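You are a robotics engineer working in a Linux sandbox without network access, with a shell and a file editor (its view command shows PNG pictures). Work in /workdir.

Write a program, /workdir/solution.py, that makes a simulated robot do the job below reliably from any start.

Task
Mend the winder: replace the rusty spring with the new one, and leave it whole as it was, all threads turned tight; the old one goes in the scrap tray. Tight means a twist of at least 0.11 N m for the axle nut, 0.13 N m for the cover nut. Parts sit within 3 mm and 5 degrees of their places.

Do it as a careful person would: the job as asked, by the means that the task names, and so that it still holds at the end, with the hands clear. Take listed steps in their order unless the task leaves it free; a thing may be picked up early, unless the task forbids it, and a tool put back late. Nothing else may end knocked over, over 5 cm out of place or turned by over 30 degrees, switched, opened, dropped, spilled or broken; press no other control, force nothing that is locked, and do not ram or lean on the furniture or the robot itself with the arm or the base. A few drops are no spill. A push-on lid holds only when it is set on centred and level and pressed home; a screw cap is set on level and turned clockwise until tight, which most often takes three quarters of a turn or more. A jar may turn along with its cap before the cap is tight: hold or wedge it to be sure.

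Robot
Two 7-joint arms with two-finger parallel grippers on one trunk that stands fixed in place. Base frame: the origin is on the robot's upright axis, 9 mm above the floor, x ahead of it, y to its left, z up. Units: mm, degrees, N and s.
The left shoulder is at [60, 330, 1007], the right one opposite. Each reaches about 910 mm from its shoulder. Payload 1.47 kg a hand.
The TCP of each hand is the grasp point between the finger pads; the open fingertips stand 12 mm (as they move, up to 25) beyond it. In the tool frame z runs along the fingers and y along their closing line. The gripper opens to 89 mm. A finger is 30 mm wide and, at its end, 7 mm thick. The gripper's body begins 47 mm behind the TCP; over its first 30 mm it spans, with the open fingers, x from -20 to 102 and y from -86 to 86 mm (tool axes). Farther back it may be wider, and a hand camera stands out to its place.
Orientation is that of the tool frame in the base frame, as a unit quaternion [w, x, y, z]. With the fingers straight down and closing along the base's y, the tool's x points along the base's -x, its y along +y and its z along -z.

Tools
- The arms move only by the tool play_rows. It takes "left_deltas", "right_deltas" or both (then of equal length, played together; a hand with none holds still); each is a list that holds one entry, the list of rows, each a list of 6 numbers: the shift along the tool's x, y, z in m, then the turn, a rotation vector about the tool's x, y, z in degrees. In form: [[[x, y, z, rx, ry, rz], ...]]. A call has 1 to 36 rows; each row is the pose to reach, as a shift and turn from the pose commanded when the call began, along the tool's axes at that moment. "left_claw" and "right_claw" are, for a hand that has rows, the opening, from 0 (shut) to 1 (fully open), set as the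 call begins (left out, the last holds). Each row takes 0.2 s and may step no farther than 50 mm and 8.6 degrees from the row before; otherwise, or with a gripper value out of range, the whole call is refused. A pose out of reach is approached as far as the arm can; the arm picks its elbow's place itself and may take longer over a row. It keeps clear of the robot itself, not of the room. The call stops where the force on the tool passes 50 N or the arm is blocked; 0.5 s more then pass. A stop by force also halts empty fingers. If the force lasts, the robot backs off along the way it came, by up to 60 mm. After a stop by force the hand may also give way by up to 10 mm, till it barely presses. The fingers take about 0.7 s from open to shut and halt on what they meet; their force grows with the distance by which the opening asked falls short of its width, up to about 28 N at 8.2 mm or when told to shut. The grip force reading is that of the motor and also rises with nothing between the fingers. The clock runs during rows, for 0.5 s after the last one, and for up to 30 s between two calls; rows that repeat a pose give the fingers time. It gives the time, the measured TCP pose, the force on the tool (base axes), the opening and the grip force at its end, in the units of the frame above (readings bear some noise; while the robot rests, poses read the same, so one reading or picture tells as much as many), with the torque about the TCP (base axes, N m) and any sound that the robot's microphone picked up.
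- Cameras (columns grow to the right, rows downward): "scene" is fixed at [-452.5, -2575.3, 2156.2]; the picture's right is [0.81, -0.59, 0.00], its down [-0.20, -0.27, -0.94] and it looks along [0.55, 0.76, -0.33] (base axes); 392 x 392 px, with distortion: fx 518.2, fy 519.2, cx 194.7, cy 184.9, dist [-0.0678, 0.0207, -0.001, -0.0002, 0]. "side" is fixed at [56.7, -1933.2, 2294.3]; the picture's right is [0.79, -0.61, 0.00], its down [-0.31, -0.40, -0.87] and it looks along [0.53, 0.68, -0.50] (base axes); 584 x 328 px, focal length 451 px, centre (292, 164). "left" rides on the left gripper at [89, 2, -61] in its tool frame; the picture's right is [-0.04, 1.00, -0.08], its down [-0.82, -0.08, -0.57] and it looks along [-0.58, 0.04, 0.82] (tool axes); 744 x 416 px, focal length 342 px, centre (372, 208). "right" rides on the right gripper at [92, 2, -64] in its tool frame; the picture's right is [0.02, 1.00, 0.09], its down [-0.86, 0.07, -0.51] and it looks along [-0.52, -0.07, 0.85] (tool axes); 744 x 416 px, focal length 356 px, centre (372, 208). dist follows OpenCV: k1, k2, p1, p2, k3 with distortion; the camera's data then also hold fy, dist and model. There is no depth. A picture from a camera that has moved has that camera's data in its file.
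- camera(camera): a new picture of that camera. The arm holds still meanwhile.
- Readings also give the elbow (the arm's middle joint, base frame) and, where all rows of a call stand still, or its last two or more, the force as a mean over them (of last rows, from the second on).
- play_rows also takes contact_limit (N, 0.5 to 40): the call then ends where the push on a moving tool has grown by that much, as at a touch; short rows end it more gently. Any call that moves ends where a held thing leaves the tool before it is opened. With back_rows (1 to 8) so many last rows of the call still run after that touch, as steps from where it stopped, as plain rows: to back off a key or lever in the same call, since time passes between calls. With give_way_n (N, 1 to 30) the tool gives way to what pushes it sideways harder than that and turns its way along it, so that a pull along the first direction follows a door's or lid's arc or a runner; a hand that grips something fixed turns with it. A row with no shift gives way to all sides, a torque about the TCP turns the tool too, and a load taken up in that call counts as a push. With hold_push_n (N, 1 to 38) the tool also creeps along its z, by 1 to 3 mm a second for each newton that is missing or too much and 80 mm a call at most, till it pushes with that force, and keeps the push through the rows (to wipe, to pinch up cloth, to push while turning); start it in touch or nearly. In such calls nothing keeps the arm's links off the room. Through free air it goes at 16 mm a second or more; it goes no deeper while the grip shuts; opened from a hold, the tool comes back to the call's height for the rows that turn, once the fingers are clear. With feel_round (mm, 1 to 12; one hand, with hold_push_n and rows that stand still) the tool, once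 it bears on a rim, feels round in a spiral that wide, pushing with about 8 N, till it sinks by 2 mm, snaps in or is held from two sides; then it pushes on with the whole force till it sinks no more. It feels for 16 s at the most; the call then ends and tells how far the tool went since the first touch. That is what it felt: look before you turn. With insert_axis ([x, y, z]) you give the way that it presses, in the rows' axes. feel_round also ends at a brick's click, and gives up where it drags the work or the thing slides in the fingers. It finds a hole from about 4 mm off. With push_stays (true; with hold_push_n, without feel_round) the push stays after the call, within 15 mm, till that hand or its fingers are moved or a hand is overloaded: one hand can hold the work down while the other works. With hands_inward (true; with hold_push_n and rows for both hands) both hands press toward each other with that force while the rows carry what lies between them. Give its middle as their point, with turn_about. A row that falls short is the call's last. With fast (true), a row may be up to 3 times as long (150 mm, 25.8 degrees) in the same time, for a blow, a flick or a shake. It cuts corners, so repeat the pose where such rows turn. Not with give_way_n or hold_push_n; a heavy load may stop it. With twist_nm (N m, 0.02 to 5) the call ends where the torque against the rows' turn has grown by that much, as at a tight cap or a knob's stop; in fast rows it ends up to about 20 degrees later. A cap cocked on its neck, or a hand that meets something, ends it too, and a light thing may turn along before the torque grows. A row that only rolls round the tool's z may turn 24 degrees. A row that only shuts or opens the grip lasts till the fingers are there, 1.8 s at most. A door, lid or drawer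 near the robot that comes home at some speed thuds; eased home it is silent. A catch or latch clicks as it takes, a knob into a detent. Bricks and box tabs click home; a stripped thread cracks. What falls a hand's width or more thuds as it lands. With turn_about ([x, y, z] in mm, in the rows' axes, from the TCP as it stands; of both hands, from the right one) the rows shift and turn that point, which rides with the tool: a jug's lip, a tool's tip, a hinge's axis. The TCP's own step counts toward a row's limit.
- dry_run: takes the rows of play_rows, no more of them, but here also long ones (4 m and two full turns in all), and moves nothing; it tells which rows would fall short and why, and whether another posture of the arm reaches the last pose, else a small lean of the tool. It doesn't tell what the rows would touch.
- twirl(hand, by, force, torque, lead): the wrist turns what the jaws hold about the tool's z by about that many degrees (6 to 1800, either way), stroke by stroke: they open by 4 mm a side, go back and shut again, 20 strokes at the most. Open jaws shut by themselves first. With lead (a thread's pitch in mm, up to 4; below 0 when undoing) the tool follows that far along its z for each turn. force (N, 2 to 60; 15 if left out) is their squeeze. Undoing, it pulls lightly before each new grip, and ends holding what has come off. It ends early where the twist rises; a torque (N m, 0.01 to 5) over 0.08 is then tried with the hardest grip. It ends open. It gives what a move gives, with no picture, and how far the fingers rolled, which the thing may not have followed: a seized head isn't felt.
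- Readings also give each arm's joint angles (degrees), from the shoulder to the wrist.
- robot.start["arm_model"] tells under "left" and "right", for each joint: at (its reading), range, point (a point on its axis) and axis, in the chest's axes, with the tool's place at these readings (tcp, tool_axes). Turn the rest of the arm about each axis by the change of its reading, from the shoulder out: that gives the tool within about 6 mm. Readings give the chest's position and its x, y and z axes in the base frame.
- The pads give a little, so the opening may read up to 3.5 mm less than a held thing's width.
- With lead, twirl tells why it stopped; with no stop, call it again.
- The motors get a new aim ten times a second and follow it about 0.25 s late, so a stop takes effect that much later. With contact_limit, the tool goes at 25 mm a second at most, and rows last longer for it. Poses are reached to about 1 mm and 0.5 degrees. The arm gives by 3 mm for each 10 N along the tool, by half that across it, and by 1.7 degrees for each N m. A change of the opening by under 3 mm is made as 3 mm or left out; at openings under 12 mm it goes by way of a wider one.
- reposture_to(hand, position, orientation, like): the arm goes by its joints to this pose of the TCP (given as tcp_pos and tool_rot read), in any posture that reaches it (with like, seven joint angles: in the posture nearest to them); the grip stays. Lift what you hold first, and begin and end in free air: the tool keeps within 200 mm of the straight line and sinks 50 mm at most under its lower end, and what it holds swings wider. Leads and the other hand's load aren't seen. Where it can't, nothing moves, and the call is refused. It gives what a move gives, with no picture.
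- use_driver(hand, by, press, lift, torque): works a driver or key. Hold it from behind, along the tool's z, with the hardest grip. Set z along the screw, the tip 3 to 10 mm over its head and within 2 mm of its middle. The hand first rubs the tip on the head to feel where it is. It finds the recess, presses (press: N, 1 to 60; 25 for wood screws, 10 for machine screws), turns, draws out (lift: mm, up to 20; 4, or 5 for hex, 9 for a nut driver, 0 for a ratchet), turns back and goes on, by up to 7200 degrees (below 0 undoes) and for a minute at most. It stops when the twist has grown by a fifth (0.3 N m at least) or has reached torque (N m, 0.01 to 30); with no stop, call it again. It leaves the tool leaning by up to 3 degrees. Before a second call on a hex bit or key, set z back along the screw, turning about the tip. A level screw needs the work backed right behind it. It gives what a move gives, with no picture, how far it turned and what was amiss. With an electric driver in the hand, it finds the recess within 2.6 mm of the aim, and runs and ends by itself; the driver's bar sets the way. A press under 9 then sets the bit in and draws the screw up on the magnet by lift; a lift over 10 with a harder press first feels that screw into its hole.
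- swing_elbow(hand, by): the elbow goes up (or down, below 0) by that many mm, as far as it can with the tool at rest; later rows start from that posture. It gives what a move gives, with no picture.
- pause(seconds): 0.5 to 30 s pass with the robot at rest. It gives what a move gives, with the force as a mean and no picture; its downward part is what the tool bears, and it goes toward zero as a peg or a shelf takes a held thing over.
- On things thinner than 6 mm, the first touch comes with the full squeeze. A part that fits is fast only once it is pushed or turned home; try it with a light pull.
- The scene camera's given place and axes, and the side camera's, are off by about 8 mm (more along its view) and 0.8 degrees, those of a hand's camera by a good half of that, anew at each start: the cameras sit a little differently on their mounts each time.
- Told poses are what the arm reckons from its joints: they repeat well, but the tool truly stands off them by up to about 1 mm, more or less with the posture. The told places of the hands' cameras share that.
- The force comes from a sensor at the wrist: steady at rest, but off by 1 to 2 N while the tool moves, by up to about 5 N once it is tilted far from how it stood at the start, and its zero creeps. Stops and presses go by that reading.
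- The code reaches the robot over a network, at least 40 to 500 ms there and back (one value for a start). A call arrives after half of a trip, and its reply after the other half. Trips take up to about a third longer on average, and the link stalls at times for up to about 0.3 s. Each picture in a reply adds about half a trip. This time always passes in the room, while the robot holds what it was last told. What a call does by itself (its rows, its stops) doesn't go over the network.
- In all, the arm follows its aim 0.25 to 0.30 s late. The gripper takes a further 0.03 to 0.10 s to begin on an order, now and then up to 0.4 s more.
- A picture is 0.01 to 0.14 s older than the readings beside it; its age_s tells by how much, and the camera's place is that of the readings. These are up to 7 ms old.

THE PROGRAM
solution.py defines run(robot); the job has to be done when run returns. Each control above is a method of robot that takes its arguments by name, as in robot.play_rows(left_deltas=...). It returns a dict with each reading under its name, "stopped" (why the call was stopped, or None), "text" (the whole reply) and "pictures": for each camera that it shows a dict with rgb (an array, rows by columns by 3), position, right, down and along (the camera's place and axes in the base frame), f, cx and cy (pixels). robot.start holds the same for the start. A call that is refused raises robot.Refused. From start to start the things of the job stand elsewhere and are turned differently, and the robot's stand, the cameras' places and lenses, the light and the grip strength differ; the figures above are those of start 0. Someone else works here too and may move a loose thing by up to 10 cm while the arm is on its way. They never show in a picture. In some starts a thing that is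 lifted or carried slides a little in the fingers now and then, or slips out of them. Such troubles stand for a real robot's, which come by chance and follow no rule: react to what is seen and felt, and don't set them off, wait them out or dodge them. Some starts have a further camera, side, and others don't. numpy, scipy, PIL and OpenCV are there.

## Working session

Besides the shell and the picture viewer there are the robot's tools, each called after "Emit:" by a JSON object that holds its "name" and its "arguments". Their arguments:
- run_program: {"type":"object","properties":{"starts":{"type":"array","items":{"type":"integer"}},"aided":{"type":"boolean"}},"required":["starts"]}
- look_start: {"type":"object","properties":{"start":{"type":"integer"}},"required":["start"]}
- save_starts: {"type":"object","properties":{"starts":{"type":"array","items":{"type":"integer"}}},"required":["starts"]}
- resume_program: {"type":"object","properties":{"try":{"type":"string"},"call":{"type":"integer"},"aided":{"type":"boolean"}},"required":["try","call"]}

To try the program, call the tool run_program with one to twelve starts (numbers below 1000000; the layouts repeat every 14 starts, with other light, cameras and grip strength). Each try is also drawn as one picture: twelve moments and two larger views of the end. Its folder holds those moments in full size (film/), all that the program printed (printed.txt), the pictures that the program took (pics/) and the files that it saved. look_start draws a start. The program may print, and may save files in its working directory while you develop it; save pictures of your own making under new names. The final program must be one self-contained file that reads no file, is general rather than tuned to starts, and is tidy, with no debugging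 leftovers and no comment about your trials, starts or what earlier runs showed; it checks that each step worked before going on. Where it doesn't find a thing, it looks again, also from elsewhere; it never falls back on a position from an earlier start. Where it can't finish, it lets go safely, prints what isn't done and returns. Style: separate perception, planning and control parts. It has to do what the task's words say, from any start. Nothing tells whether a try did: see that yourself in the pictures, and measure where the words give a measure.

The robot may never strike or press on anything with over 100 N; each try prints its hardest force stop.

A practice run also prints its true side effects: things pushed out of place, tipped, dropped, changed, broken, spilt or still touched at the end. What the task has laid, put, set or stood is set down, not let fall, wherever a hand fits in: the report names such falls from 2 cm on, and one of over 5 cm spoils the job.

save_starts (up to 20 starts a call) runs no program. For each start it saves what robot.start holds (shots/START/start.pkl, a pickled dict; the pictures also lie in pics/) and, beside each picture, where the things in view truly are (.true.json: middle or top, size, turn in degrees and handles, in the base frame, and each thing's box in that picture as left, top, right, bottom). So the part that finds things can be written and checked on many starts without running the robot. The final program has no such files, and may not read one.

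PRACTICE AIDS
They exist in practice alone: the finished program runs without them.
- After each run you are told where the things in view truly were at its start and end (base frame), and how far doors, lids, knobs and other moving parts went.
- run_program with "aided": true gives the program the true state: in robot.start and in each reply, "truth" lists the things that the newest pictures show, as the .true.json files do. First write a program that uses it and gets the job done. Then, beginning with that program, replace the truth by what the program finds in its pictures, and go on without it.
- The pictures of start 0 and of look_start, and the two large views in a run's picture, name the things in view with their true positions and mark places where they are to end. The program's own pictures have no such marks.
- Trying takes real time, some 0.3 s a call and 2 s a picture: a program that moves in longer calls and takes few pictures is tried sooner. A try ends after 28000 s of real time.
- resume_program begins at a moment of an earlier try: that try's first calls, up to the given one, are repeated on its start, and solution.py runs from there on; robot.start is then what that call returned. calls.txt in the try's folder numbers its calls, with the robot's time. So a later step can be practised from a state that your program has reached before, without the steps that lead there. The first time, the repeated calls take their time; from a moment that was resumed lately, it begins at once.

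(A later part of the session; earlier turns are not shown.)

Emit:
{"name": "run_program", "arguments": {"starts": [5001,5002,5003,5004,5005,5006,5007,5008,5009,5010,5011,5012]}}

```text
start 5001: the program ran to its end; ended at 983 s after 497 calls; force stops 0; side effects: none; picture: runs/054_start5001/film.png
truly, at the start (base frame, mm): new spring middle [640.0, 1.0, 759.0], turned 97.0 degrees; winder cover middle [736.0, 146.0, 791.0], turned -92.0 degrees; cover nut middle [697.0, 209.0, 799.0], turned 32.0 degrees; cover nut middle [774.0, 82.0, 799.0], turned 173.0 degrees; winder scrap top [819.0, -114.0, 757.0], turned 152.0 degrees; winder work board middle [696.0, 147.0, 750.0], turned -92.0 degrees; winder housing middle [736.0, 145.0, 778.0], turned -92.0 degrees
truly, at the end (base frame, mm): new spring middle [737.0, 168.0, 763.0], turned 97.0 degrees; winder cover middle [735.0, 146.0, 790.0], turned -92.0 degrees; cover nut middle [774.0, 81.0, 798.0], turned 5.0 degrees; rusty spring middle [818.0, -115.0, 763.0], turned -118.0 degrees; winder scrap top [819.0, -115.0, 757.0], turned 152.0 degrees; winder work board middle [696.0, 147.0, 750.0], turned -92.0 degrees; winder housing middle [736.0, 145.0, 778.0], turned -93.0 degrees; scrap tray middle [819.0, -115.0, 765.0], turned 152.0 degrees
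While trying to fit the reel: the reel slipped out.
The winder is mended and the rusty spring is in the scrap tray.

start 5002: the program ran to its end; ended at 1023 s after 512 calls; force stops 0; side effects: none; picture: runs/054_start5002/film.png
truly, at the start (base frame, mm): new spring middle [821.0, -20.0, 747.0], turned -89.0 degrees; winder cover middle [720.0, 97.0, 779.0], turned -90.0 degrees; cover nut middle [679.0, 159.0, 786.0], turned -90.0 degrees; cover nut middle [761.0, 35.0, 788.0], turned -132.0 degrees; winder scrap top [692.0, -150.0, 745.0], turned -98.0 degrees; winder work board middle [680.0, 97.0, 738.0], turned -90.0 degrees; scrap tray middle [692.0, -150.0, 753.0], turned -98.0 degrees; winder housing middle [720.0, 97.0, 766.0], turned -90.0 degrees
truly, at the end (base frame, mm): new spring middle [720.0, 119.0, 751.0], turned -108.0 degrees; winder cover middle [719.0, 98.0, 779.0], turned -91.0 degrees; cover nut middle [680.0, 159.0, 786.0], turned -44.0 degrees; cover nut middle [761.0, 35.0, 786.0], turned 116.0 degrees; rusty spring middle [693.0, -150.0, 751.0], turned -94.0 degrees; winder scrap top [692.0, -150.0, 745.0], turned -98.0 degrees; scrap tray middle [692.0, -150.0, 753.0], turned -98.0 degrees; winder work board middle [680.0, 97.0, 738.0], turned -90.0 degrees; winder housing middle [720.0, 97.0, 766.0], turned -90.0 degrees; shutter winder leaflet middle [968.0, 132.0, 859.0], turned -93.0 degrees
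While trying to take off the cover: the cover slipped out.
The winder is mended and the rusty spring is in the scrap tray.

start 5003: the program ran to its end; ended at 1046 s after 492 calls; force stops 0; side effects: none; picture: runs/054_start5003/film.png
truly, at the start (base frame, mm): new spring middle [610.0, 52.0, 757.0], turned 119.0 degrees; winder cover middle [730.0, 124.0, 788.0], turned -86.0 degrees; cover nut middle [685.0, 183.0, 796.0], turned -86.0 degrees; winder scrap top [750.0, -109.0, 755.0], turned 134.0 degrees; winder work board middle [690.0, 121.0, 748.0], turned -86.0 degrees; winder housing middle [730.0, 124.0, 776.0], turned -86.0 degrees; scrap tray middle [750.0, -109.0, 763.0], turned 134.0 degrees
truly, at the end (base frame, mm): new spring middle [729.0, 146.0, 761.0], turned 119.0 degrees; winder cover middle [729.0, 125.0, 788.0], turned -87.0 degrees; cover nut middle [775.0, 65.0, 796.0], turned 42.0 degrees; rusty spring middle [751.0, -109.0, 761.0], turned -51.0 degrees; winder scrap top [750.0, -109.0, 755.0], turned 134.0 degrees; winder work board middle [690.0, 121.0, 748.0], turned -86.0 degrees; winder housing middle [730.0, 124.0, 776.0], turned -87.0 degrees; scrap tray middle [750.0, -109.0, 763.0], turned 134.0 degrees
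The winder is mended and the rusty spring is in the scrap tray.

start 5004: the program ran to its end; ended at 939 s after 503 calls; force stops 0; side effects: none; picture: runs/054_start5004/film.png
truly, at the start (base frame, mm): new spring middle [645.0, 82.0, 744.0], turned 133.0 degrees; winder cover middle [737.0, 119.0, 775.0], turned -87.0 degrees; cover nut middle [692.0, 178.0, 783.0], turned -87.0 degrees; cover nut middle [782.0, 59.0, 784.0], turned -8.0 degrees; winder scrap top [756.0, -132.0, 742.0], turned -88.0 degrees; winder work board middle [697.0, 116.0, 735.0], turned -87.0 degrees; winder housing middle [737.0, 119.0, 763.0], turned -87.0 degrees; scrap tray middle [756.0, -132.0, 750.0], turned -88.0 degrees
truly, at the end (base frame, mm): new spring middle [736.0, 140.0, 748.0], turned 162.0 degrees; winder cover middle [737.0, 119.0, 775.0], turned -87.0 degrees; cover nut middle [694.0, 178.0, 783.0], turned -39.0 degrees; cover nut middle [782.0, 59.0, 783.0], turned -140.0 degrees; rusty spring middle [757.0, -133.0, 748.0], turned -88.0 degrees; winder scrap top [757.0, -133.0, 742.0], turned -88.0 degrees; scrap tray middle [757.0, -133.0, 750.0], turned -88.0 degrees; winder work board middle [698.0, 116.0, 735.0], turned -87.0 degrees; winder housing middle [738.0, 118.0, 763.0], turned -87.0 degrees
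The winder is mended and the rusty spring is in the scrap tray.

start 5005: the program ran to its end; ended at 1082 s after 532 calls; force stops 0; side effects: none; picture: runs/054_start5005/film.png
truly, at the start (base frame, mm): new spring middle [725.0, -86.0, 748.0], turned 164.0 degrees; winder cover middle [708.0, 66.0, 779.0], turned -83.0 degrees; cover nut middle [660.0, 122.0, 788.0], turned -34.0 degrees; cover nut middle [756.0, 9.0, 787.0], turned -83.0 degrees; winder scrap top [752.0, -179.0, 746.0], turned 12.0 degrees; winder work board middle [669.0, 61.0, 739.0], turned -83.0 degrees; winder housing middle [708.0, 66.0, 767.0], turned -83.0 degrees; scrap tray middle [752.0, -179.0, 754.0], turned 12.0 degrees
truly, at the end (base frame, mm): new spring middle [706.0, 88.0, 752.0], turned 158.0 degrees; winder cover middle [707.0, 67.0, 779.0], turned -83.0 degrees; cover nut middle [660.0, 123.0, 787.0], turned 86.0 degrees; cover nut middle [756.0, 9.0, 787.0], turned -173.0 degrees; rusty spring middle [752.0, -177.0, 752.0], turned -79.0 degrees; winder scrap top [752.0, -178.0, 746.0], turned 12.0 degrees; scrap tray middle [752.0, -178.0, 754.0], turned 12.0 degrees; winder housing middle [708.0, 66.0, 767.0], turned -83.0 degrees; winder work board middle [668.0, 61.0, 739.0], turned -83.0 degrees
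While trying to fit the new spring: the new spring is not to be seen where it was.
The winder is mended and the rusty spring is in the scrap tray.

start 5006: the program ran to its end; ended at 1085 s after 501 calls; force stops 0; side effects: none; picture: runs/054_start5006/film.png
truly, at the start (base frame, mm): new spring middle [766.0, 14.0, 748.0], turned 176.0 degrees; winder cover middle [736.0, 135.0, 780.0], turned -94.0 degrees; cover nut middle [699.0, 200.0, 788.0], turned -58.0 degrees; winder scrap top [685.0, -117.0, 746.0], turned 164.0 degrees; scrap tray middle [685.0, -117.0, 754.0], turned 164.0 degrees; winder work board middle [696.0, 138.0, 739.0], turned -94.0 degrees; winder housing middle [736.0, 135.0, 767.0], turned -94.0 degrees
truly, at the end (base frame, mm): new spring middle [737.0, 157.0, 752.0], turned -158.0 degrees; winder cover middle [735.0, 135.0, 780.0], turned -94.0 degrees; cover nut middle [772.0, 70.0, 787.0], turned 91.0 degrees; rusty spring middle [685.0, -117.0, 752.0], turned -105.0 degrees; winder scrap top [685.0, -117.0, 746.0], turned 164.0 degrees; winder work board middle [696.0, 138.0, 739.0], turned -94.0 degrees; scrap tray middle [685.0, -117.0, 754.0], turned 164.0 degrees; winder housing middle [736.0, 135.0, 767.0], turned -94.0 degrees
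The winder is mended and the rusty spring is in the scrap tray.

start 5007: the program ran to its end; ended at 1075 s after 514 calls; force stops 0; side effects: none; picture: runs/054_start5007/film.png
truly, at the start (base frame, mm): new spring middle [624.0, 75.0, 752.0], turned -121.0 degrees; winder cover middle [745.0, 123.0, 784.0], turned -83.0 degrees; cover nut middle [697.0, 180.0, 792.0], turned 61.0 degrees; cover nut middle [793.0, 66.0, 791.0], turned 52.0 degrees; winder scrap top [744.0, -140.0, 750.0], turned 168.0 degrees; winder work board middle [705.0, 118.0, 743.0], turned -83.0 degrees; winder housing middle [745.0, 123.0, 771.0], turned -83.0 degrees
truly, at the end (base frame, mm): new spring middle [743.0, 145.0, 756.0], turned -71.0 degrees; winder cover middle [745.0, 122.0, 783.0], turned -84.0 degrees; cover nut middle [698.0, 179.0, 791.0], turned 174.0 degrees; cover nut middle [793.0, 65.0, 791.0], turned -142.0 degrees; rusty spring middle [745.0, -140.0, 756.0], turned -102.0 degrees; winder scrap top [744.0, -140.0, 750.0], turned 168.0 degrees; scrap tray middle [744.0, -140.0, 758.0], turned 168.0 degrees; winder work board middle [706.0, 118.0, 743.0], turned -83.0 degrees; winder housing middle [745.0, 122.0, 771.0], turned -84.0 degrees
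The winder is mended and the rusty spring is in the scrap tray.

start 5008: the program ran to its end; ended at 1002 s after 504 calls; force stops 0; side effects: none; picture: runs/054_start5008/film.png
truly, at the start (base frame, mm): new spring middle [792.0, -5.0, 742.0], turned -175.0 degrees; winder cover middle [728.0, 117.0, 773.0], turned -95.0 degrees; cover nut middle [692.0, 183.0, 781.0], turned 130.0 degrees; cover nut middle [764.0, 52.0, 782.0], turned 47.0 degrees; winder scrap top [678.0, -137.0, 740.0], turned -5.0 degrees; scrap tray middle [678.0, -137.0, 748.0], turned -5.0 degrees
truly, at the end (base frame, mm): new spring middle [729.0, 139.0, 746.0], turned 180.0 degrees; winder cover middle [727.0, 118.0, 773.0], turned -95.0 degrees; cover nut middle [692.0, 183.0, 781.0], turned -97.0 degrees; cover nut middle [763.0, 52.0, 781.0], turned -126.0 degrees; rusty spring middle [680.0, -137.0, 746.0], turned -93.0 degrees; winder scrap top [678.0, -137.0, 740.0], turned -5.0 degrees; scrap tray middle [678.0, -137.0, 748.0], turned -5.0 degrees; winder work board middle [688.0, 121.0, 733.0], turned -95.0 degrees; winder housing middle [728.0, 118.0, 761.0], turned -95.0 degrees
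The winder is mended and the rusty spring is in the scrap tray.

start 5009: the program ran to its end; ended at 999 s after 502 calls; force stops 0; side effects: none; picture: runs/054_start5009/film.png
truly, at the start (base frame, mm): new spring middle [694.0, -20.0, 758.0], turned 87.0 degrees; winder cover middle [723.0, 113.0, 789.0], turned -88.0 degrees; cover nut middle [680.0, 173.0, 797.0], turned -88.0 degrees; cover nut middle [766.0, 53.0, 798.0], turned 100.0 degrees; winder scrap top [732.0, -128.0, 756.0], turned 104.0 degrees; scrap tray middle [732.0, -128.0, 764.0], turned 104.0 degrees; winder work board middle [683.0, 112.0, 749.0], turned -88.0 degrees; winder housing middle [723.0, 113.0, 777.0], turned -88.0 degrees
truly, at the end (base frame, mm): new spring middle [722.0, 136.0, 762.0], turned 87.0 degrees; winder cover middle [722.0, 114.0, 789.0], turned -88.0 degrees; cover nut middle [680.0, 174.0, 797.0], turned -37.0 degrees; cover nut middle [766.0, 53.0, 797.0], turned -69.0 degrees; rusty spring middle [732.0, -127.0, 762.0], turned -77.0 degrees; winder scrap top [732.0, -127.0, 756.0], turned 104.0 degrees; scrap tray middle [732.0, -127.0, 764.0], turned 104.0 degrees; winder housing middle [723.0, 114.0, 777.0], turned -88.0 degrees; winder work board middle [683.0, 112.0, 749.0], turned -88.0 degrees
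The winder is mended and the rusty spring is in the scrap tray.

start 5010: the program ran to its end; ended at 1025 s after 550 calls; force stops 0; side effects: none; picture: runs/054_start5010/film.png
truly, at the start (base frame, mm): new spring middle [697.0, -51.0, 759.0], turned -119.0 degrees; winder cover middle [734.0, 114.0, 790.0], turned -87.0 degrees; cover nut middle [689.0, 173.0, 798.0], turned 9.0 degrees; cover nut middle [778.0, 54.0, 799.0], turned 3.0 degrees; winder scrap top [748.0, -139.0, 757.0], turned 19.0 degrees; winder work board middle [694.0, 112.0, 750.0], turned -87.0 degrees; scrap tray middle [748.0, -139.0, 765.0], turned 19.0 degrees; winder housing middle [734.0, 114.0, 778.0], turned -87.0 degrees
truly, at the end (base frame, mm): new spring middle [732.0, 136.0, 763.0], turned -153.0 degrees; winder cover middle [732.0, 115.0, 790.0], turned -87.0 degrees; cover nut middle [689.0, 174.0, 798.0], turned 142.0 degrees; cover nut middle [777.0, 54.0, 798.0], turned -174.0 degrees; rusty spring middle [746.0, -139.0, 763.0], turned -72.0 degrees; winder scrap top [747.0, -139.0, 757.0], turned 19.0 degrees; scrap tray middle [747.0, -139.0, 765.0], turned 19.0 degrees; winder work board middle [693.0, 111.0, 750.0], turned -87.0 degrees; winder housing middle [733.0, 114.0, 778.0], turned -87.0 degrees
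While trying to fit the new spring: the fingers missed the new spring.
While trying to fit the cover: the cover slipped out.
The winder is mended and the rusty spring is in the scrap tray.

start 5011: the program ran to its end; ended at 972 s after 500 calls; force stops 0; side effects: none; picture: runs/054_start5011/film.png
truly, at the start (base frame, mm): new spring middle [662.0, -58.0, 746.0], turned 169.0 degrees; winder cover middle [715.0, 73.0, 778.0], turned -93.0 degrees; cover nut middle [677.0, 137.0, 786.0], turned -109.0 degrees; cover nut middle [753.0, 9.0, 787.0], turned -128.0 degrees; winder scrap top [713.0, -182.0, 744.0], turned 50.0 degrees; winder work board middle [675.0, 75.0, 737.0], turned -93.0 degrees; winder housing middle [715.0, 73.0, 765.0], turned -93.0 degrees; scrap tray middle [713.0, -182.0, 752.0], turned 50.0 degrees
truly, at the end (base frame, mm): new spring middle [716.0, 94.0, 750.0], turned 168.0 degrees; winder cover middle [715.0, 73.0, 778.0], turned -93.0 degrees; cover nut middle [678.0, 137.0, 785.0], turned 21.0 degrees; cover nut middle [753.0, 8.0, 785.0], turned 66.0 degrees; rusty spring middle [714.0, -183.0, 750.0], turned -40.0 degrees; winder scrap top [714.0, -183.0, 744.0], turned 50.0 degrees; scrap tray middle [714.0, -183.0, 752.0], turned 50.0 degrees; winder work board middle [675.0, 75.0, 737.0], turned -93.0 degrees; winder housing middle [715.0, 72.0, 765.0], turned -93.0 degrees
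While trying to fit the cover: the cover is not to be seen where it was.
The winder is mended and the rusty spring is in the scrap tray.

start 5012: the program ran to its end; ended at 1178 s after 548 calls; force stops 0; side effects: none; picture: runs/054_start5012/film.png
truly, at the start (base frame, mm): new spring middle [815.0, -34.0, 742.0], turned -58.0 degrees; winder cover middle [734.0, 125.0, 773.0], turned -88.0 degrees; cover nut middle [691.0, 186.0, 781.0], turned -88.0 degrees; cover nut middle [776.0, 64.0, 781.0], turned 180.0 degrees; winder scrap top [733.0, -119.0, 740.0], turned 111.0 degrees; winder work board middle [694.0, 124.0, 733.0], turned -88.0 degrees; winder housing middle [734.0, 125.0, 761.0], turned -88.0 degrees; scrap tray middle [733.0, -119.0, 748.0], turned 111.0 degrees
truly, at the end (base frame, mm): new spring middle [733.0, 148.0, 746.0], turned -49.0 degrees; winder cover middle [733.0, 127.0, 773.0], turned -89.0 degrees; cover nut middle [691.0, 187.0, 781.0], turned 148.0 degrees; cover nut middle [776.0, 65.0, 781.0], turned 20.0 degrees; rusty spring middle [733.0, -119.0, 746.0], turned -69.0 degrees; winder scrap top [733.0, -119.0, 740.0], turned 111.0 degrees; winder work board middle [694.0, 125.0, 733.0], turned -88.0 degrees; winder housing middle [734.0, 126.0, 761.0], turned -89.0 degrees; scrap tray middle [733.0, -119.0, 748.0], turned 111.0 degrees
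While trying to take off the cover nut: the cover nut slipped out.
While trying to fit the cover nut: the cover nut lies the other way up.
While trying to fit the cover nut: the cover nut stood on its head.
While trying to fit the cover nut: the cover nut lay on its side.
The winder is mended and the rusty spring is in the scrap tray.
```

```bash
cd /workdir && cat dev/endpics.py; python dev/endpics.py 054 2; python dev/endpics.py 054 14; ls -t view | head -3
```

```text
import glob,cv2,sys,numpy as np
run,back=sys.argv[1],[int(a) for a in sys.argv[2:]]
for b in back:
    ims=[]
    for r in sorted(glob.glob(f'runs/{run}_*')):
        fs=sorted(f for f in glob.glob(r+'/pics/*') if f.endswith(('png','jpg')))
        extra=3*('cover nut' in open(r+'/printed.txt').read() and b>3)
        im=cv2.resize(cv2.imread(fs[-b-extra])[::-1,::-1],(496,277)); cv2.putText(im,r[-3:],(5,20),0,.7,(0,0,255),2); ims.append(im)
    cv2.imwrite(f'view/e{b}.png',np.vstack([np.hstack(ims[i:i+3]) for i in range(0,12,3)]))
e14.png
e2.png
a.png
```

View /workdir/view/e2.png

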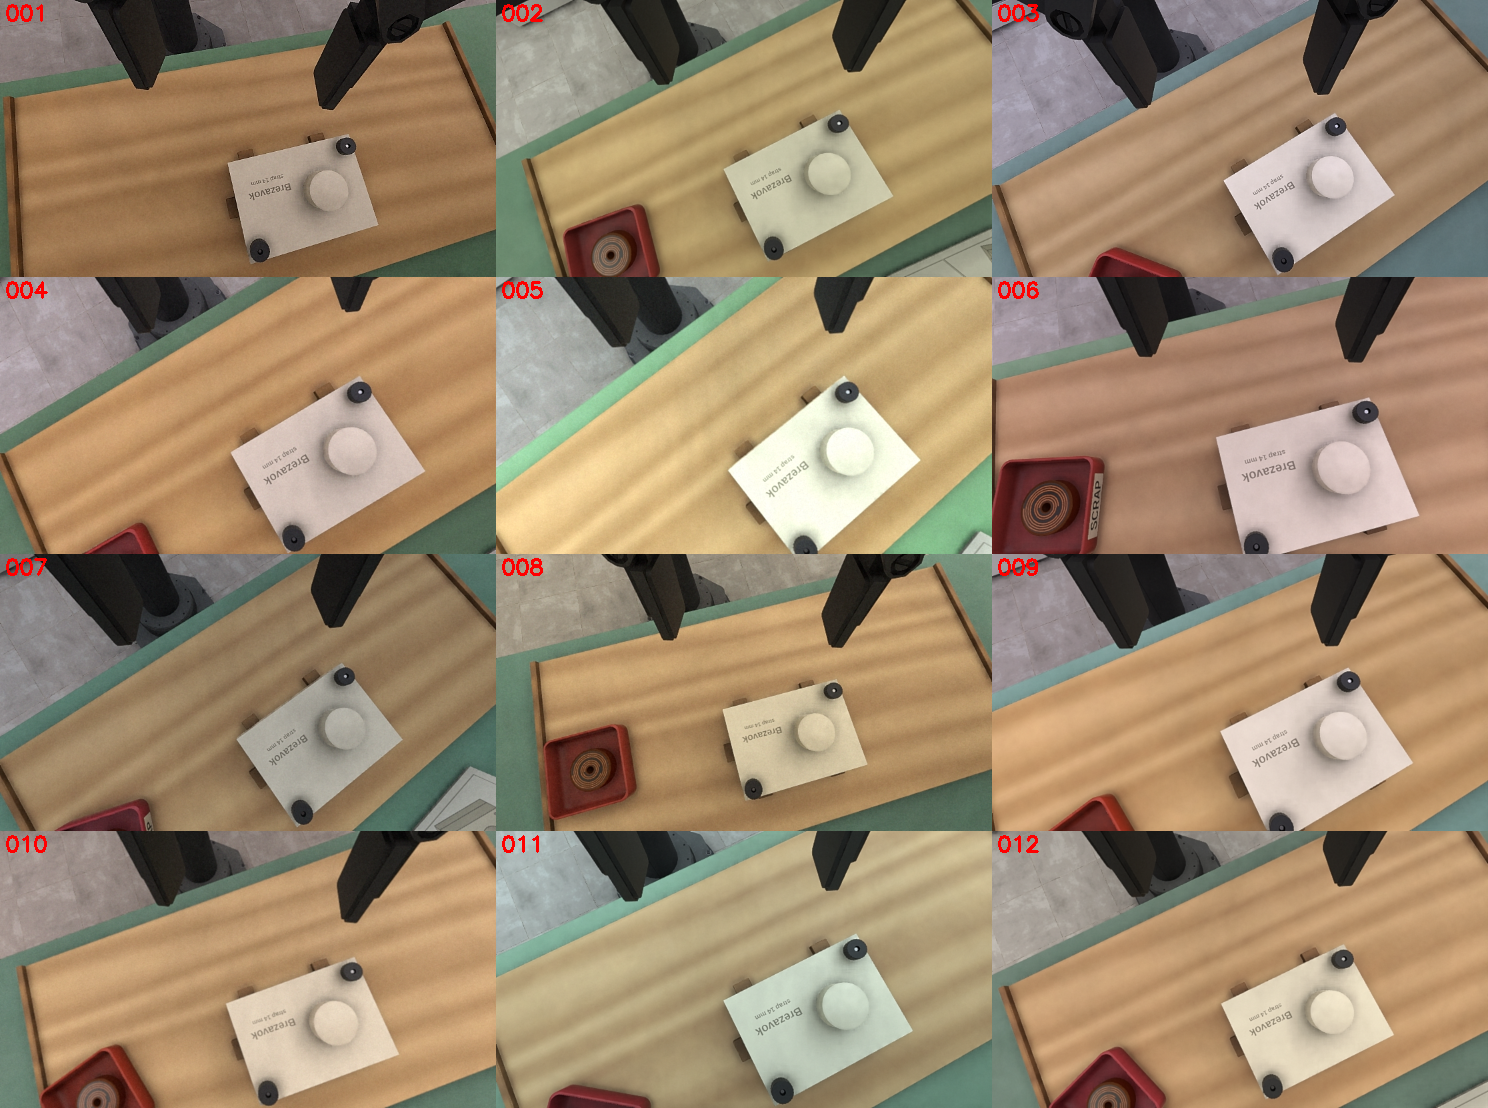

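View /workdir/view/e14.png

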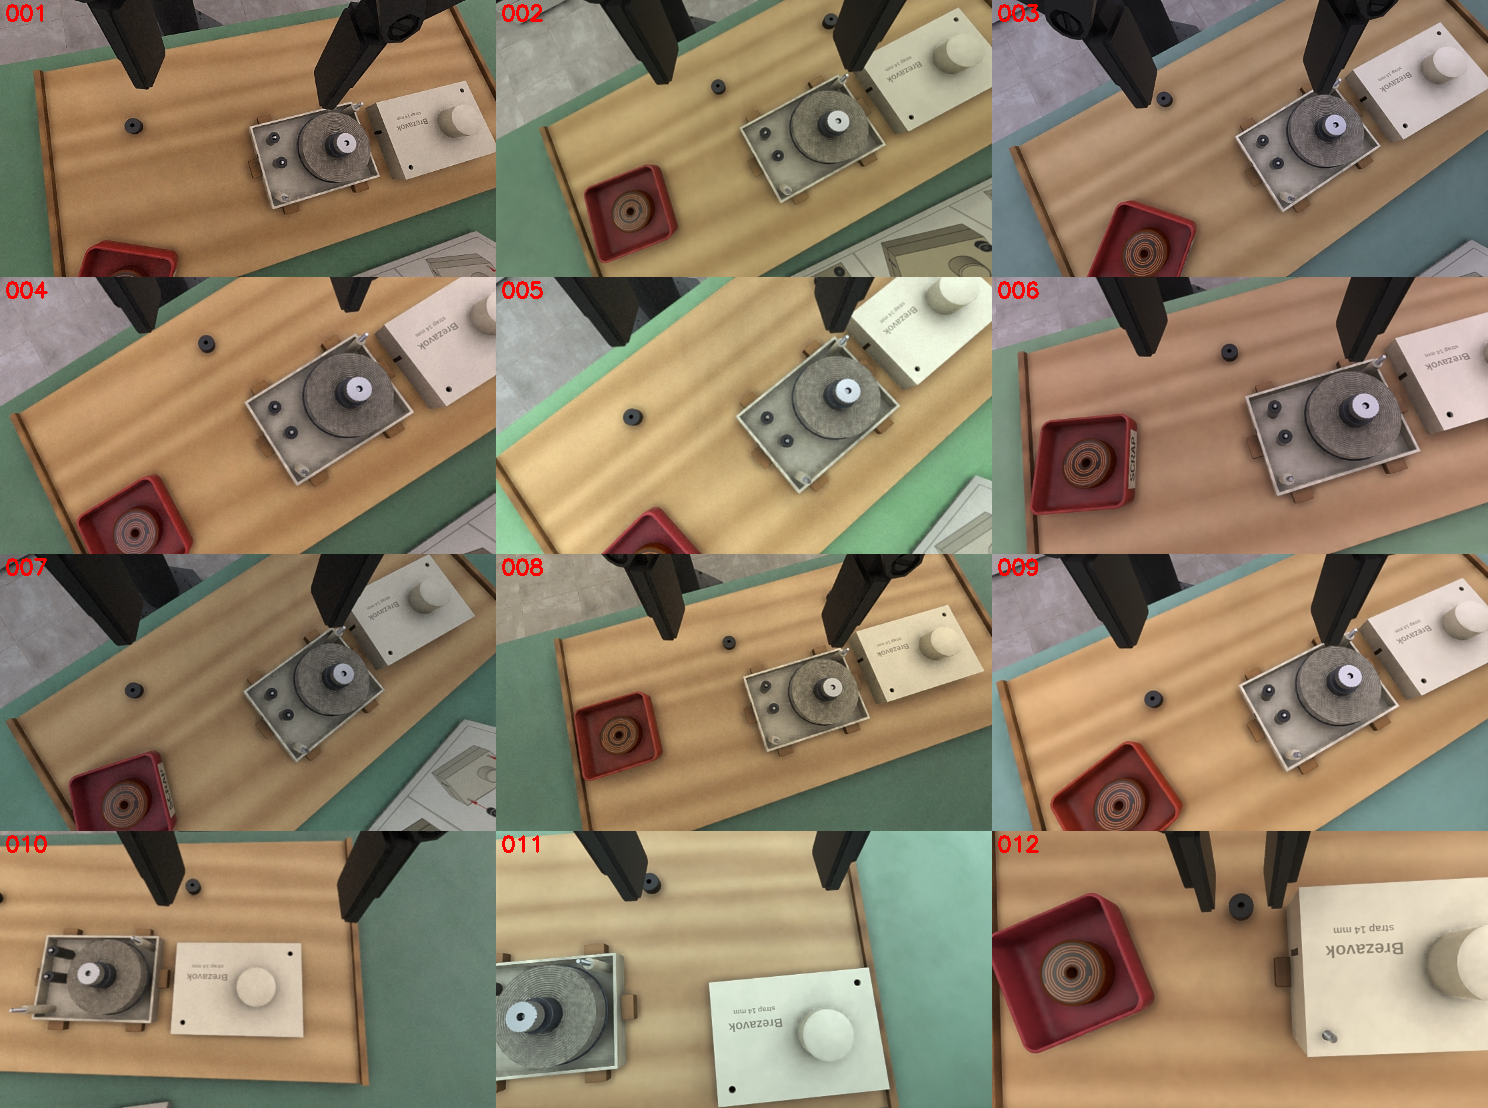

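```bash
cd /workdir && python - <<'E'
import glob,cv2,numpy as np
fs=sorted(f for f in glob.glob('runs/054_start5012/pics/*') if f.endswith(('png','jpg')))
ims=[cv2.resize(cv2.imread(f)[::-1,::-1],(372,208)) for f in fs[-32:-20]]
cv2.imwrite('view/a.png',np.vstack([np.hstack(ims[i:i+4]) for i in range(0,12,4)]))
E
```

```text
(no output)
```

View /workdir/view/a.png

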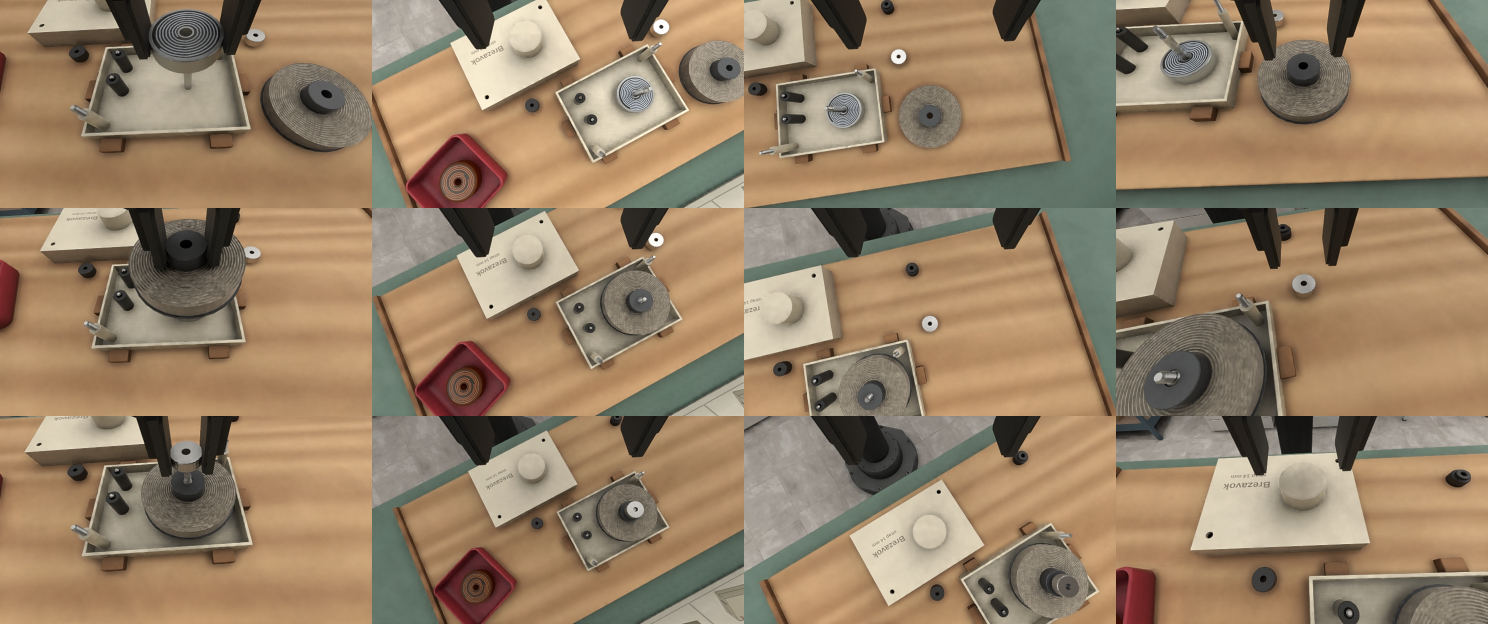

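Emit:
{"name": "run_program", "arguments": {"starts": [5013,5014,61001,61002,61003,61004,61005,61006,61007,61008,61009,61010]}}

```text
start 5013: the program ran to its end; ended at 1760 s after 767 calls; force stops 0; side effects: none; picture: runs/055_start5013/film.png
truly, at the start (base frame, mm): new spring middle [654.0, -69.0, 758.0], turned -44.0 degrees; winder cover middle [730.0, 93.0, 789.0], turned -88.0 degrees; cover nut middle [687.0, 154.0, 797.0], turned -88.0 degrees; cover nut middle [773.0, 33.0, 797.0], turned -88.0 degrees; winder scrap top [719.0, -176.0, 756.0], turned -83.0 degrees; winder work board middle [690.0, 92.0, 749.0], turned -88.0 degrees; winder housing middle [730.0, 93.0, 777.0], turned -88.0 degrees
truly, at the end (base frame, mm): new spring middle [729.0, 115.0, 762.0], turned -43.0 degrees; winder cover middle [730.0, 94.0, 789.0], turned -88.0 degrees; cover nut middle [688.0, 154.0, 797.0], turned -43.0 degrees; cover nut middle [774.0, 33.0, 797.0], turned -141.0 degrees; rusty spring middle [722.0, -175.0, 762.0], turned -78.0 degrees; winder scrap top [720.0, -176.0, 756.0], turned -83.0 degrees; scrap tray middle [720.0, -176.0, 764.0], turned -83.0 degrees; winder work board middle [691.0, 92.0, 749.0], turned -88.0 degrees; winder housing middle [731.0, 93.0, 777.0], turned -88.0 degrees
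While trying to take off the cover nut: the cover nut is caught.
While trying to take off the cover nut: the cover nut is caught.
While trying to take off the cover nut: the cover nut is caught.
While trying to take off the cover nut: the cover nut is caught.
While trying to take off the cover nut: the cover nut slipped out.
While trying to take off the cover nut: the cover nut is caught.
While trying to take off the cover nut: the cover nut is caught.
While trying to take off the cover nut: the cover nut lay on its side.
While trying to take off the cover nut: the cover nut lay on its side.
While trying to take off the cover nut: the cover nut is caught.
While trying to take off the cover nut: a finger met something beside the cover nut.
While trying to take off the cover nut: a finger met something beside the cover nut.
While trying to take off the cover nut: the cover nut lay on its side.
While trying to take off the cover nut: the cover nut lay on its side.
While trying to take off the cover nut: the cover nut lay on its side.
While trying to fit the new spring: the new spring slipped out.
While trying to fit the cover nut: the cover nut is not to be seen where it was.
While trying to fit the cover nut: the cover nut is not to be seen where it was.
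The winder is mended and the rusty spring is in the scrap tray.

start 5014: the program ran to its end; ended at 964 s after 515 calls; force stops 0; side effects: none; picture: runs/055_start5014/film.png
truly, at the start (base frame, mm): new spring middle [705.0, -38.0, 753.0], turned 76.0 degrees; winder cover middle [726.0, 116.0, 785.0], turned -89.0 degrees; cover nut middle [683.0, 177.0, 792.0], turned -89.0 degrees; cover nut middle [768.0, 55.0, 794.0], turned 174.0 degrees; winder scrap top [705.0, -140.0, 751.0], turned 7.0 degrees; winder work board middle [685.0, 115.0, 744.0], turned -89.0 degrees; winder housing middle [726.0, 116.0, 773.0], turned -89.0 degrees
truly, at the end (base frame, mm): new spring middle [726.0, 137.0, 757.0], turned 73.0 degrees; winder cover middle [725.0, 116.0, 785.0], turned -89.0 degrees; cover nut middle [684.0, 177.0, 792.0], turned -44.0 degrees; cover nut middle [768.0, 54.0, 792.0], turned -5.0 degrees; rusty spring middle [705.0, -141.0, 757.0], turned -82.0 degrees; winder scrap top [705.0, -141.0, 751.0], turned 7.0 degrees; scrap tray middle [705.0, -141.0, 759.0], turned 7.0 degrees; winder work board middle [686.0, 115.0, 744.0], turned -89.0 degrees; winder housing middle [726.0, 116.0, 773.0], turned -89.0 degrees
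The winder is mended and the rusty spring is in the scrap tray.

start 61001: the program ran to its end; ended at 1138 s after 506 calls; force stops 0; side effects: none; picture: runs/055_start61001/film.png
truly, at the start (base frame, mm): new spring middle [640.0, 1.0, 759.0], turned 97.0 degrees; winder cover middle [736.0, 146.0, 791.0], turned -92.0 degrees; cover nut middle [697.0, 209.0, 799.0], turned 32.0 degrees; cover nut middle [774.0, 82.0, 799.0], turned 173.0 degrees; winder scrap top [819.0, -114.0, 757.0], turned 152.0 degrees
truly, at the end (base frame, mm): new spring middle [737.0, 166.0, 763.0], turned 97.0 degrees; winder cover middle [735.0, 145.0, 790.0], turned -93.0 degrees; cover nut middle [774.0, 80.0, 798.0], turned 19.0 degrees; rusty spring middle [817.0, -115.0, 763.0], turned -126.0 degrees; winder scrap top [819.0, -115.0, 757.0], turned 152.0 degrees; winder work board middle [696.0, 146.0, 750.0], turned -92.0 degrees; winder housing middle [736.0, 144.0, 778.0], turned -93.0 degrees; scrap tray middle [819.0, -115.0, 765.0], turned 152.0 degrees
While trying to fit the cover: the cover slipped out.
The winder is mended and the rusty spring is in the scrap tray.

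start 61002: the program ran to its end; ended at 1114 s after 568 calls; force stops 1, the hardest at 50 N; side effects: none; picture: runs/055_start61002/film.png
truly, at the start (base frame, mm): new spring middle [821.0, -20.0, 747.0], turned -89.0 degrees; winder cover middle [720.0, 97.0, 779.0], turned -90.0 degrees; cover nut middle [679.0, 159.0, 786.0], turned -90.0 degrees; cover nut middle [761.0, 35.0, 788.0], turned -132.0 degrees; winder scrap top [692.0, -150.0, 745.0], turned -98.0 degrees; scrap tray middle [692.0, -150.0, 753.0], turned -98.0 degrees; winder work board middle [680.0, 97.0, 738.0], turned -90.0 degrees; winder housing middle [720.0, 97.0, 766.0], turned -90.0 degrees
truly, at the end (base frame, mm): new spring middle [721.0, 120.0, 751.0], turned -75.0 degrees; winder cover middle [720.0, 98.0, 779.0], turned -91.0 degrees; cover nut middle [681.0, 160.0, 786.0], turned -41.0 degrees; cover nut middle [761.0, 35.0, 786.0], turned 122.0 degrees; rusty spring middle [692.0, -148.0, 751.0], turned -97.0 degrees; winder scrap top [691.0, -149.0, 745.0], turned -98.0 degrees; scrap tray middle [691.0, -149.0, 753.0], turned -98.0 degrees; winder work board middle [681.0, 97.0, 738.0], turned -91.0 degrees; winder housing middle [721.0, 97.0, 766.0], turned -91.0 degrees; shutter winder leaflet middle [968.0, 132.0, 859.0], turned -93.0 degrees
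While trying to fit the new spring: the new spring slipped out.
While trying to fit the new spring: the new spring is caught.
While trying to fit the new spring: the new spring is not to be seen where it was.
The winder is mended and the rusty spring is in the scrap tray.

start 61003: the program ran to its end; ended at 1011 s after 493 calls; force stops 1, the hardest at 50 N; side effects: none; picture: runs/055_start61003/film.png
truly, at the start (base frame, mm): new spring middle [610.0, 52.0, 757.0], turned 119.0 degrees; winder cover middle [730.0, 124.0, 788.0], turned -86.0 degrees; cover nut middle [685.0, 183.0, 796.0], turned -86.0 degrees; cover nut middle [775.0, 65.0, 797.0], turned -151.0 degrees; winder scrap top [750.0, -109.0, 755.0], turned 134.0 degrees; winder work board middle [690.0, 121.0, 748.0], turned -86.0 degrees; winder housing middle [730.0, 124.0, 776.0], turned -86.0 degrees; scrap tray middle [750.0, -109.0, 763.0], turned 134.0 degrees
truly, at the end (base frame, mm): new spring middle [729.0, 146.0, 761.0], turned 119.0 degrees; winder cover middle [729.0, 125.0, 788.0], turned -87.0 degrees; cover nut middle [774.0, 65.0, 796.0], turned 55.0 degrees; rusty spring middle [751.0, -110.0, 761.0], turned -52.0 degrees; winder scrap top [751.0, -109.0, 755.0], turned 134.0 degrees; winder work board middle [690.0, 121.0, 748.0], turned -86.0 degrees; winder housing middle [730.0, 124.0, 776.0], turned -87.0 degrees; scrap tray middle [751.0, -109.0, 763.0], turned 134.0 degrees
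The winder is mended and the rusty spring is in the scrap tray.

start 61004: the program ran to its end; ended at 1415 s after 789 calls; force stops 0; side effects: none; picture: runs/055_start61004/film.png
truly, at the start (base frame, mm): new spring middle [645.0, 82.0, 744.0], turned 133.0 degrees; winder cover middle [737.0, 119.0, 775.0], turned -87.0 degrees; cover nut middle [692.0, 178.0, 783.0], turned -87.0 degrees; winder scrap top [756.0, -132.0, 742.0], turned -88.0 degrees; winder work board middle [697.0, 116.0, 735.0], turned -87.0 degrees
truly, at the end (base frame, mm): new spring middle [735.0, 139.0, 748.0], turned 162.0 degrees; winder cover middle [736.0, 118.0, 775.0], turned -87.0 degrees; cover nut middle [692.0, 177.0, 783.0], turned -30.0 degrees; cover nut middle [780.0, 58.0, 783.0], turned -145.0 degrees; rusty spring middle [755.0, -134.0, 748.0], turned -88.0 degrees; winder scrap top [754.0, -134.0, 742.0], turned -88.0 degrees; scrap tray middle [754.0, -134.0, 750.0], turned -88.0 degrees; winder work board middle [696.0, 115.0, 735.0], turned -87.0 degrees; winder housing middle [736.0, 118.0, 763.0], turned -87.0 degrees
The winder is mended and the rusty spring is in the scrap tray.

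start 61005: the program ran to its end; ended at 1013 s after 512 calls; force stops 0; side effects: none; picture: runs/055_start61005/film.png
truly, at the start (base frame, mm): new spring middle [725.0, -86.0, 748.0], turned 164.0 degrees; winder cover middle [708.0, 66.0, 779.0], turned -83.0 degrees; cover nut middle [660.0, 122.0, 788.0], turned -34.0 degrees; cover nut middle [756.0, 9.0, 787.0], turned -83.0 degrees; winder scrap top [752.0, -179.0, 746.0], turned 12.0 degrees; winder work board middle [669.0, 61.0, 739.0], turned -83.0 degrees; winder housing middle [708.0, 66.0, 767.0], turned -83.0 degrees; scrap tray middle [752.0, -179.0, 754.0], turned 12.0 degrees
truly, at the end (base frame, mm): new spring middle [706.0, 88.0, 752.0], turned 164.0 degrees; winder cover middle [708.0, 66.0, 779.0], turned -83.0 degrees; cover nut middle [661.0, 123.0, 787.0], turned 88.0 degrees; cover nut middle [756.0, 9.0, 787.0], turned -151.0 degrees; rusty spring middle [752.0, -178.0, 752.0], turned -78.0 degrees; winder scrap top [752.0, -179.0, 746.0], turned 12.0 degrees; scrap tray middle [752.0, -179.0, 754.0], turned 12.0 degrees; winder housing middle [708.0, 66.0, 767.0], turned -84.0 degrees; winder work board middle [669.0, 61.0, 739.0], turned -83.0 degrees
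While trying to fit the cover: the cover is not to be seen where it was.
The winder is mended and the rusty spring is in the scrap tray.

start 61006: the program ran to its end; ended at 956 s after 493 calls; force stops 0; side effects: none; picture: runs/055_start61006/film.png
truly, at the start (base frame, mm): new spring middle [766.0, 13.0, 748.0], turned 176.0 degrees; winder cover middle [736.0, 135.0, 780.0], turned -94.0 degrees; cover nut middle [699.0, 199.0, 788.0], turned -58.0 degrees; cover nut middle [773.0, 70.0, 788.0], turned -92.0 degrees; winder scrap top [685.0, -117.0, 746.0], turned 164.0 degrees; scrap tray middle [685.0, -117.0, 754.0], turned 164.0 degrees; winder work board middle [696.0, 137.0, 739.0], turned -94.0 degrees
truly, at the end (base frame, mm): new spring middle [737.0, 158.0, 752.0], turned -158.0 degrees; winder cover middle [736.0, 136.0, 780.0], turned -94.0 degrees; cover nut middle [772.0, 71.0, 787.0], turned 120.0 degrees; rusty spring middle [685.0, -115.0, 752.0], turned -105.0 degrees; winder scrap top [685.0, -116.0, 746.0], turned 164.0 degrees; winder work board middle [696.0, 138.0, 739.0], turned -94.0 degrees; scrap tray middle [685.0, -116.0, 754.0], turned 164.0 degrees; winder housing middle [736.0, 135.0, 767.0], turned -94.0 degrees
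The winder is mended and the rusty spring is in the scrap tray.

start 61007: the program ran to its end; ended at 969 s after 492 calls; force stops 0; side effects: none; picture: runs/055_start61007/film.png
truly, at the start (base frame, mm): new spring middle [624.0, 75.0, 752.0], turned -121.0 degrees; winder cover middle [745.0, 123.0, 784.0], turned -83.0 degrees; cover nut middle [697.0, 180.0, 792.0], turned 61.0 degrees; winder scrap top [744.0, -140.0, 750.0], turned 168.0 degrees; winder work board middle [705.0, 119.0, 743.0], turned -83.0 degrees; winder housing middle [745.0, 123.0, 771.0], turned -83.0 degrees; scrap tray middle [744.0, -140.0, 758.0], turned 168.0 degrees
truly, at the end (base frame, mm): new spring middle [743.0, 146.0, 756.0], turned -71.0 degrees; winder cover middle [744.0, 124.0, 783.0], turned -84.0 degrees; cover nut middle [697.0, 181.0, 791.0], turned -180.0 degrees; rusty spring middle [743.0, -140.0, 756.0], turned -102.0 degrees; winder scrap top [744.0, -140.0, 750.0], turned 168.0 degrees; scrap tray middle [744.0, -140.0, 758.0], turned 168.0 degrees; winder work board middle [705.0, 119.0, 743.0], turned -83.0 degrees; winder housing middle [745.0, 124.0, 771.0], turned -84.0 degrees
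The winder is mended and the rusty spring is in the scrap tray.

start 61008: the program ran to its end; ended at 996 s after 499 calls; force stops 0; side effects: none; picture: runs/055_start61008/film.png
truly, at the start (base frame, mm): new spring middle [792.0, -5.0, 742.0], turned -175.0 degrees; winder cover middle [728.0, 117.0, 773.0], turned -95.0 degrees; cover nut middle [692.0, 183.0, 781.0], turned 130.0 degrees; cover nut middle [764.0, 52.0, 782.0], turned 47.0 degrees; winder scrap top [678.0, -137.0, 740.0], turned -5.0 degrees; scrap tray middle [678.0, -137.0, 748.0], turned -5.0 degrees; winder work board middle [688.0, 121.0, 733.0], turned -95.0 degrees; winder housing middle [728.0, 117.0, 761.0], turned -95.0 degrees
truly, at the end (base frame, mm): new spring middle [729.0, 140.0, 746.0], turned 176.0 degrees; winder cover middle [727.0, 117.0, 773.0], turned -95.0 degrees; cover nut middle [692.0, 183.0, 781.0], turned -96.0 degrees; cover nut middle [763.0, 52.0, 781.0], turned -131.0 degrees; rusty spring middle [678.0, -137.0, 746.0], turned -93.0 degrees; winder scrap top [678.0, -137.0, 740.0], turned -5.0 degrees; scrap tray middle [678.0, -137.0, 748.0], turned -5.0 degrees; winder work board middle [688.0, 121.0, 733.0], turned -95.0 degrees; winder housing middle [727.0, 118.0, 761.0], turned -95.0 degrees
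The winder is mended and the rusty spring is in the scrap tray.

start 61009: the program ran to its end; ended at 1086 s after 564 calls; force stops 0; side effects: none; picture: runs/055_start61009/film.png
truly, at the start (base frame, mm): new spring middle [694.0, -20.0, 758.0], turned 87.0 degrees; winder cover middle [723.0, 113.0, 789.0], turned -88.0 degrees; cover nut middle [680.0, 173.0, 797.0], turned -88.0 degrees; cover nut middle [766.0, 53.0, 798.0], turned 100.0 degrees; winder scrap top [732.0, -128.0, 756.0], turned 104.0 degrees; scrap tray middle [732.0, -128.0, 764.0], turned 104.0 degrees; winder work board middle [683.0, 112.0, 749.0], turned -88.0 degrees; winder housing middle [723.0, 113.0, 777.0], turned -88.0 degrees
truly, at the end (base frame, mm): new spring middle [722.0, 135.0, 762.0], turned 74.0 degrees; winder cover middle [722.0, 114.0, 789.0], turned -88.0 degrees; cover nut middle [680.0, 174.0, 797.0], turned -39.0 degrees; cover nut middle [765.0, 52.0, 797.0], turned -66.0 degrees; rusty spring middle [731.0, -129.0, 762.0], turned -77.0 degrees; winder scrap top [732.0, -129.0, 756.0], turned 104.0 degrees; scrap tray middle [732.0, -129.0, 764.0], turned 104.0 degrees; winder work board middle [683.0, 112.0, 749.0], turned -88.0 degrees; winder housing middle [722.0, 113.0, 777.0], turned -88.0 degrees
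While trying to take off the rusty spring: the rusty spring slipped out.
While trying to fit the new spring: the fingers missed the new spring.
While trying to fit the new spring: the fingers had no room round the new spring.
The winder is mended and the rusty spring is in the scrap tray.

start 61010: the program ran to its end; ended at 1189 s after 564 calls; force stops 0; side effects: none; picture: runs/055_start61010/film.png
truly, at the start (base frame, mm): new spring middle [697.0, -51.0, 759.0], turned -119.0 degrees; winder cover middle [734.0, 114.0, 790.0], turned -87.0 degrees; cover nut middle [689.0, 173.0, 798.0], turned 9.0 degrees; cover nut middle [778.0, 54.0, 799.0], turned 3.0 degrees; winder scrap top [748.0, -139.0, 757.0], turned 19.0 degrees
truly, at the end (base frame, mm): new spring middle [733.0, 136.0, 763.0], turned -120.0 degrees; winder cover middle [734.0, 115.0, 790.0], turned -87.0 degrees; cover nut middle [690.0, 174.0, 798.0], turned 136.0 degrees; rusty spring middle [748.0, -139.0, 763.0], turned -71.0 degrees; winder scrap top [748.0, -139.0, 757.0], turned 19.0 degrees; scrap tray middle [748.0, -139.0, 765.0], turned 19.0 degrees; winder work board middle [694.0, 112.0, 750.0], turned -87.0 degrees; winder housing middle [734.0, 115.0, 778.0], turned -87.0 degrees
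While trying to take off the reel: the reel slipped out.
While trying to lay the rusty spring in the scrap tray: the rusty spring slipped out.
While trying to fit the cover: the cover slipped out.
The winder is mended and the rusty spring is in the scrap tray.
```

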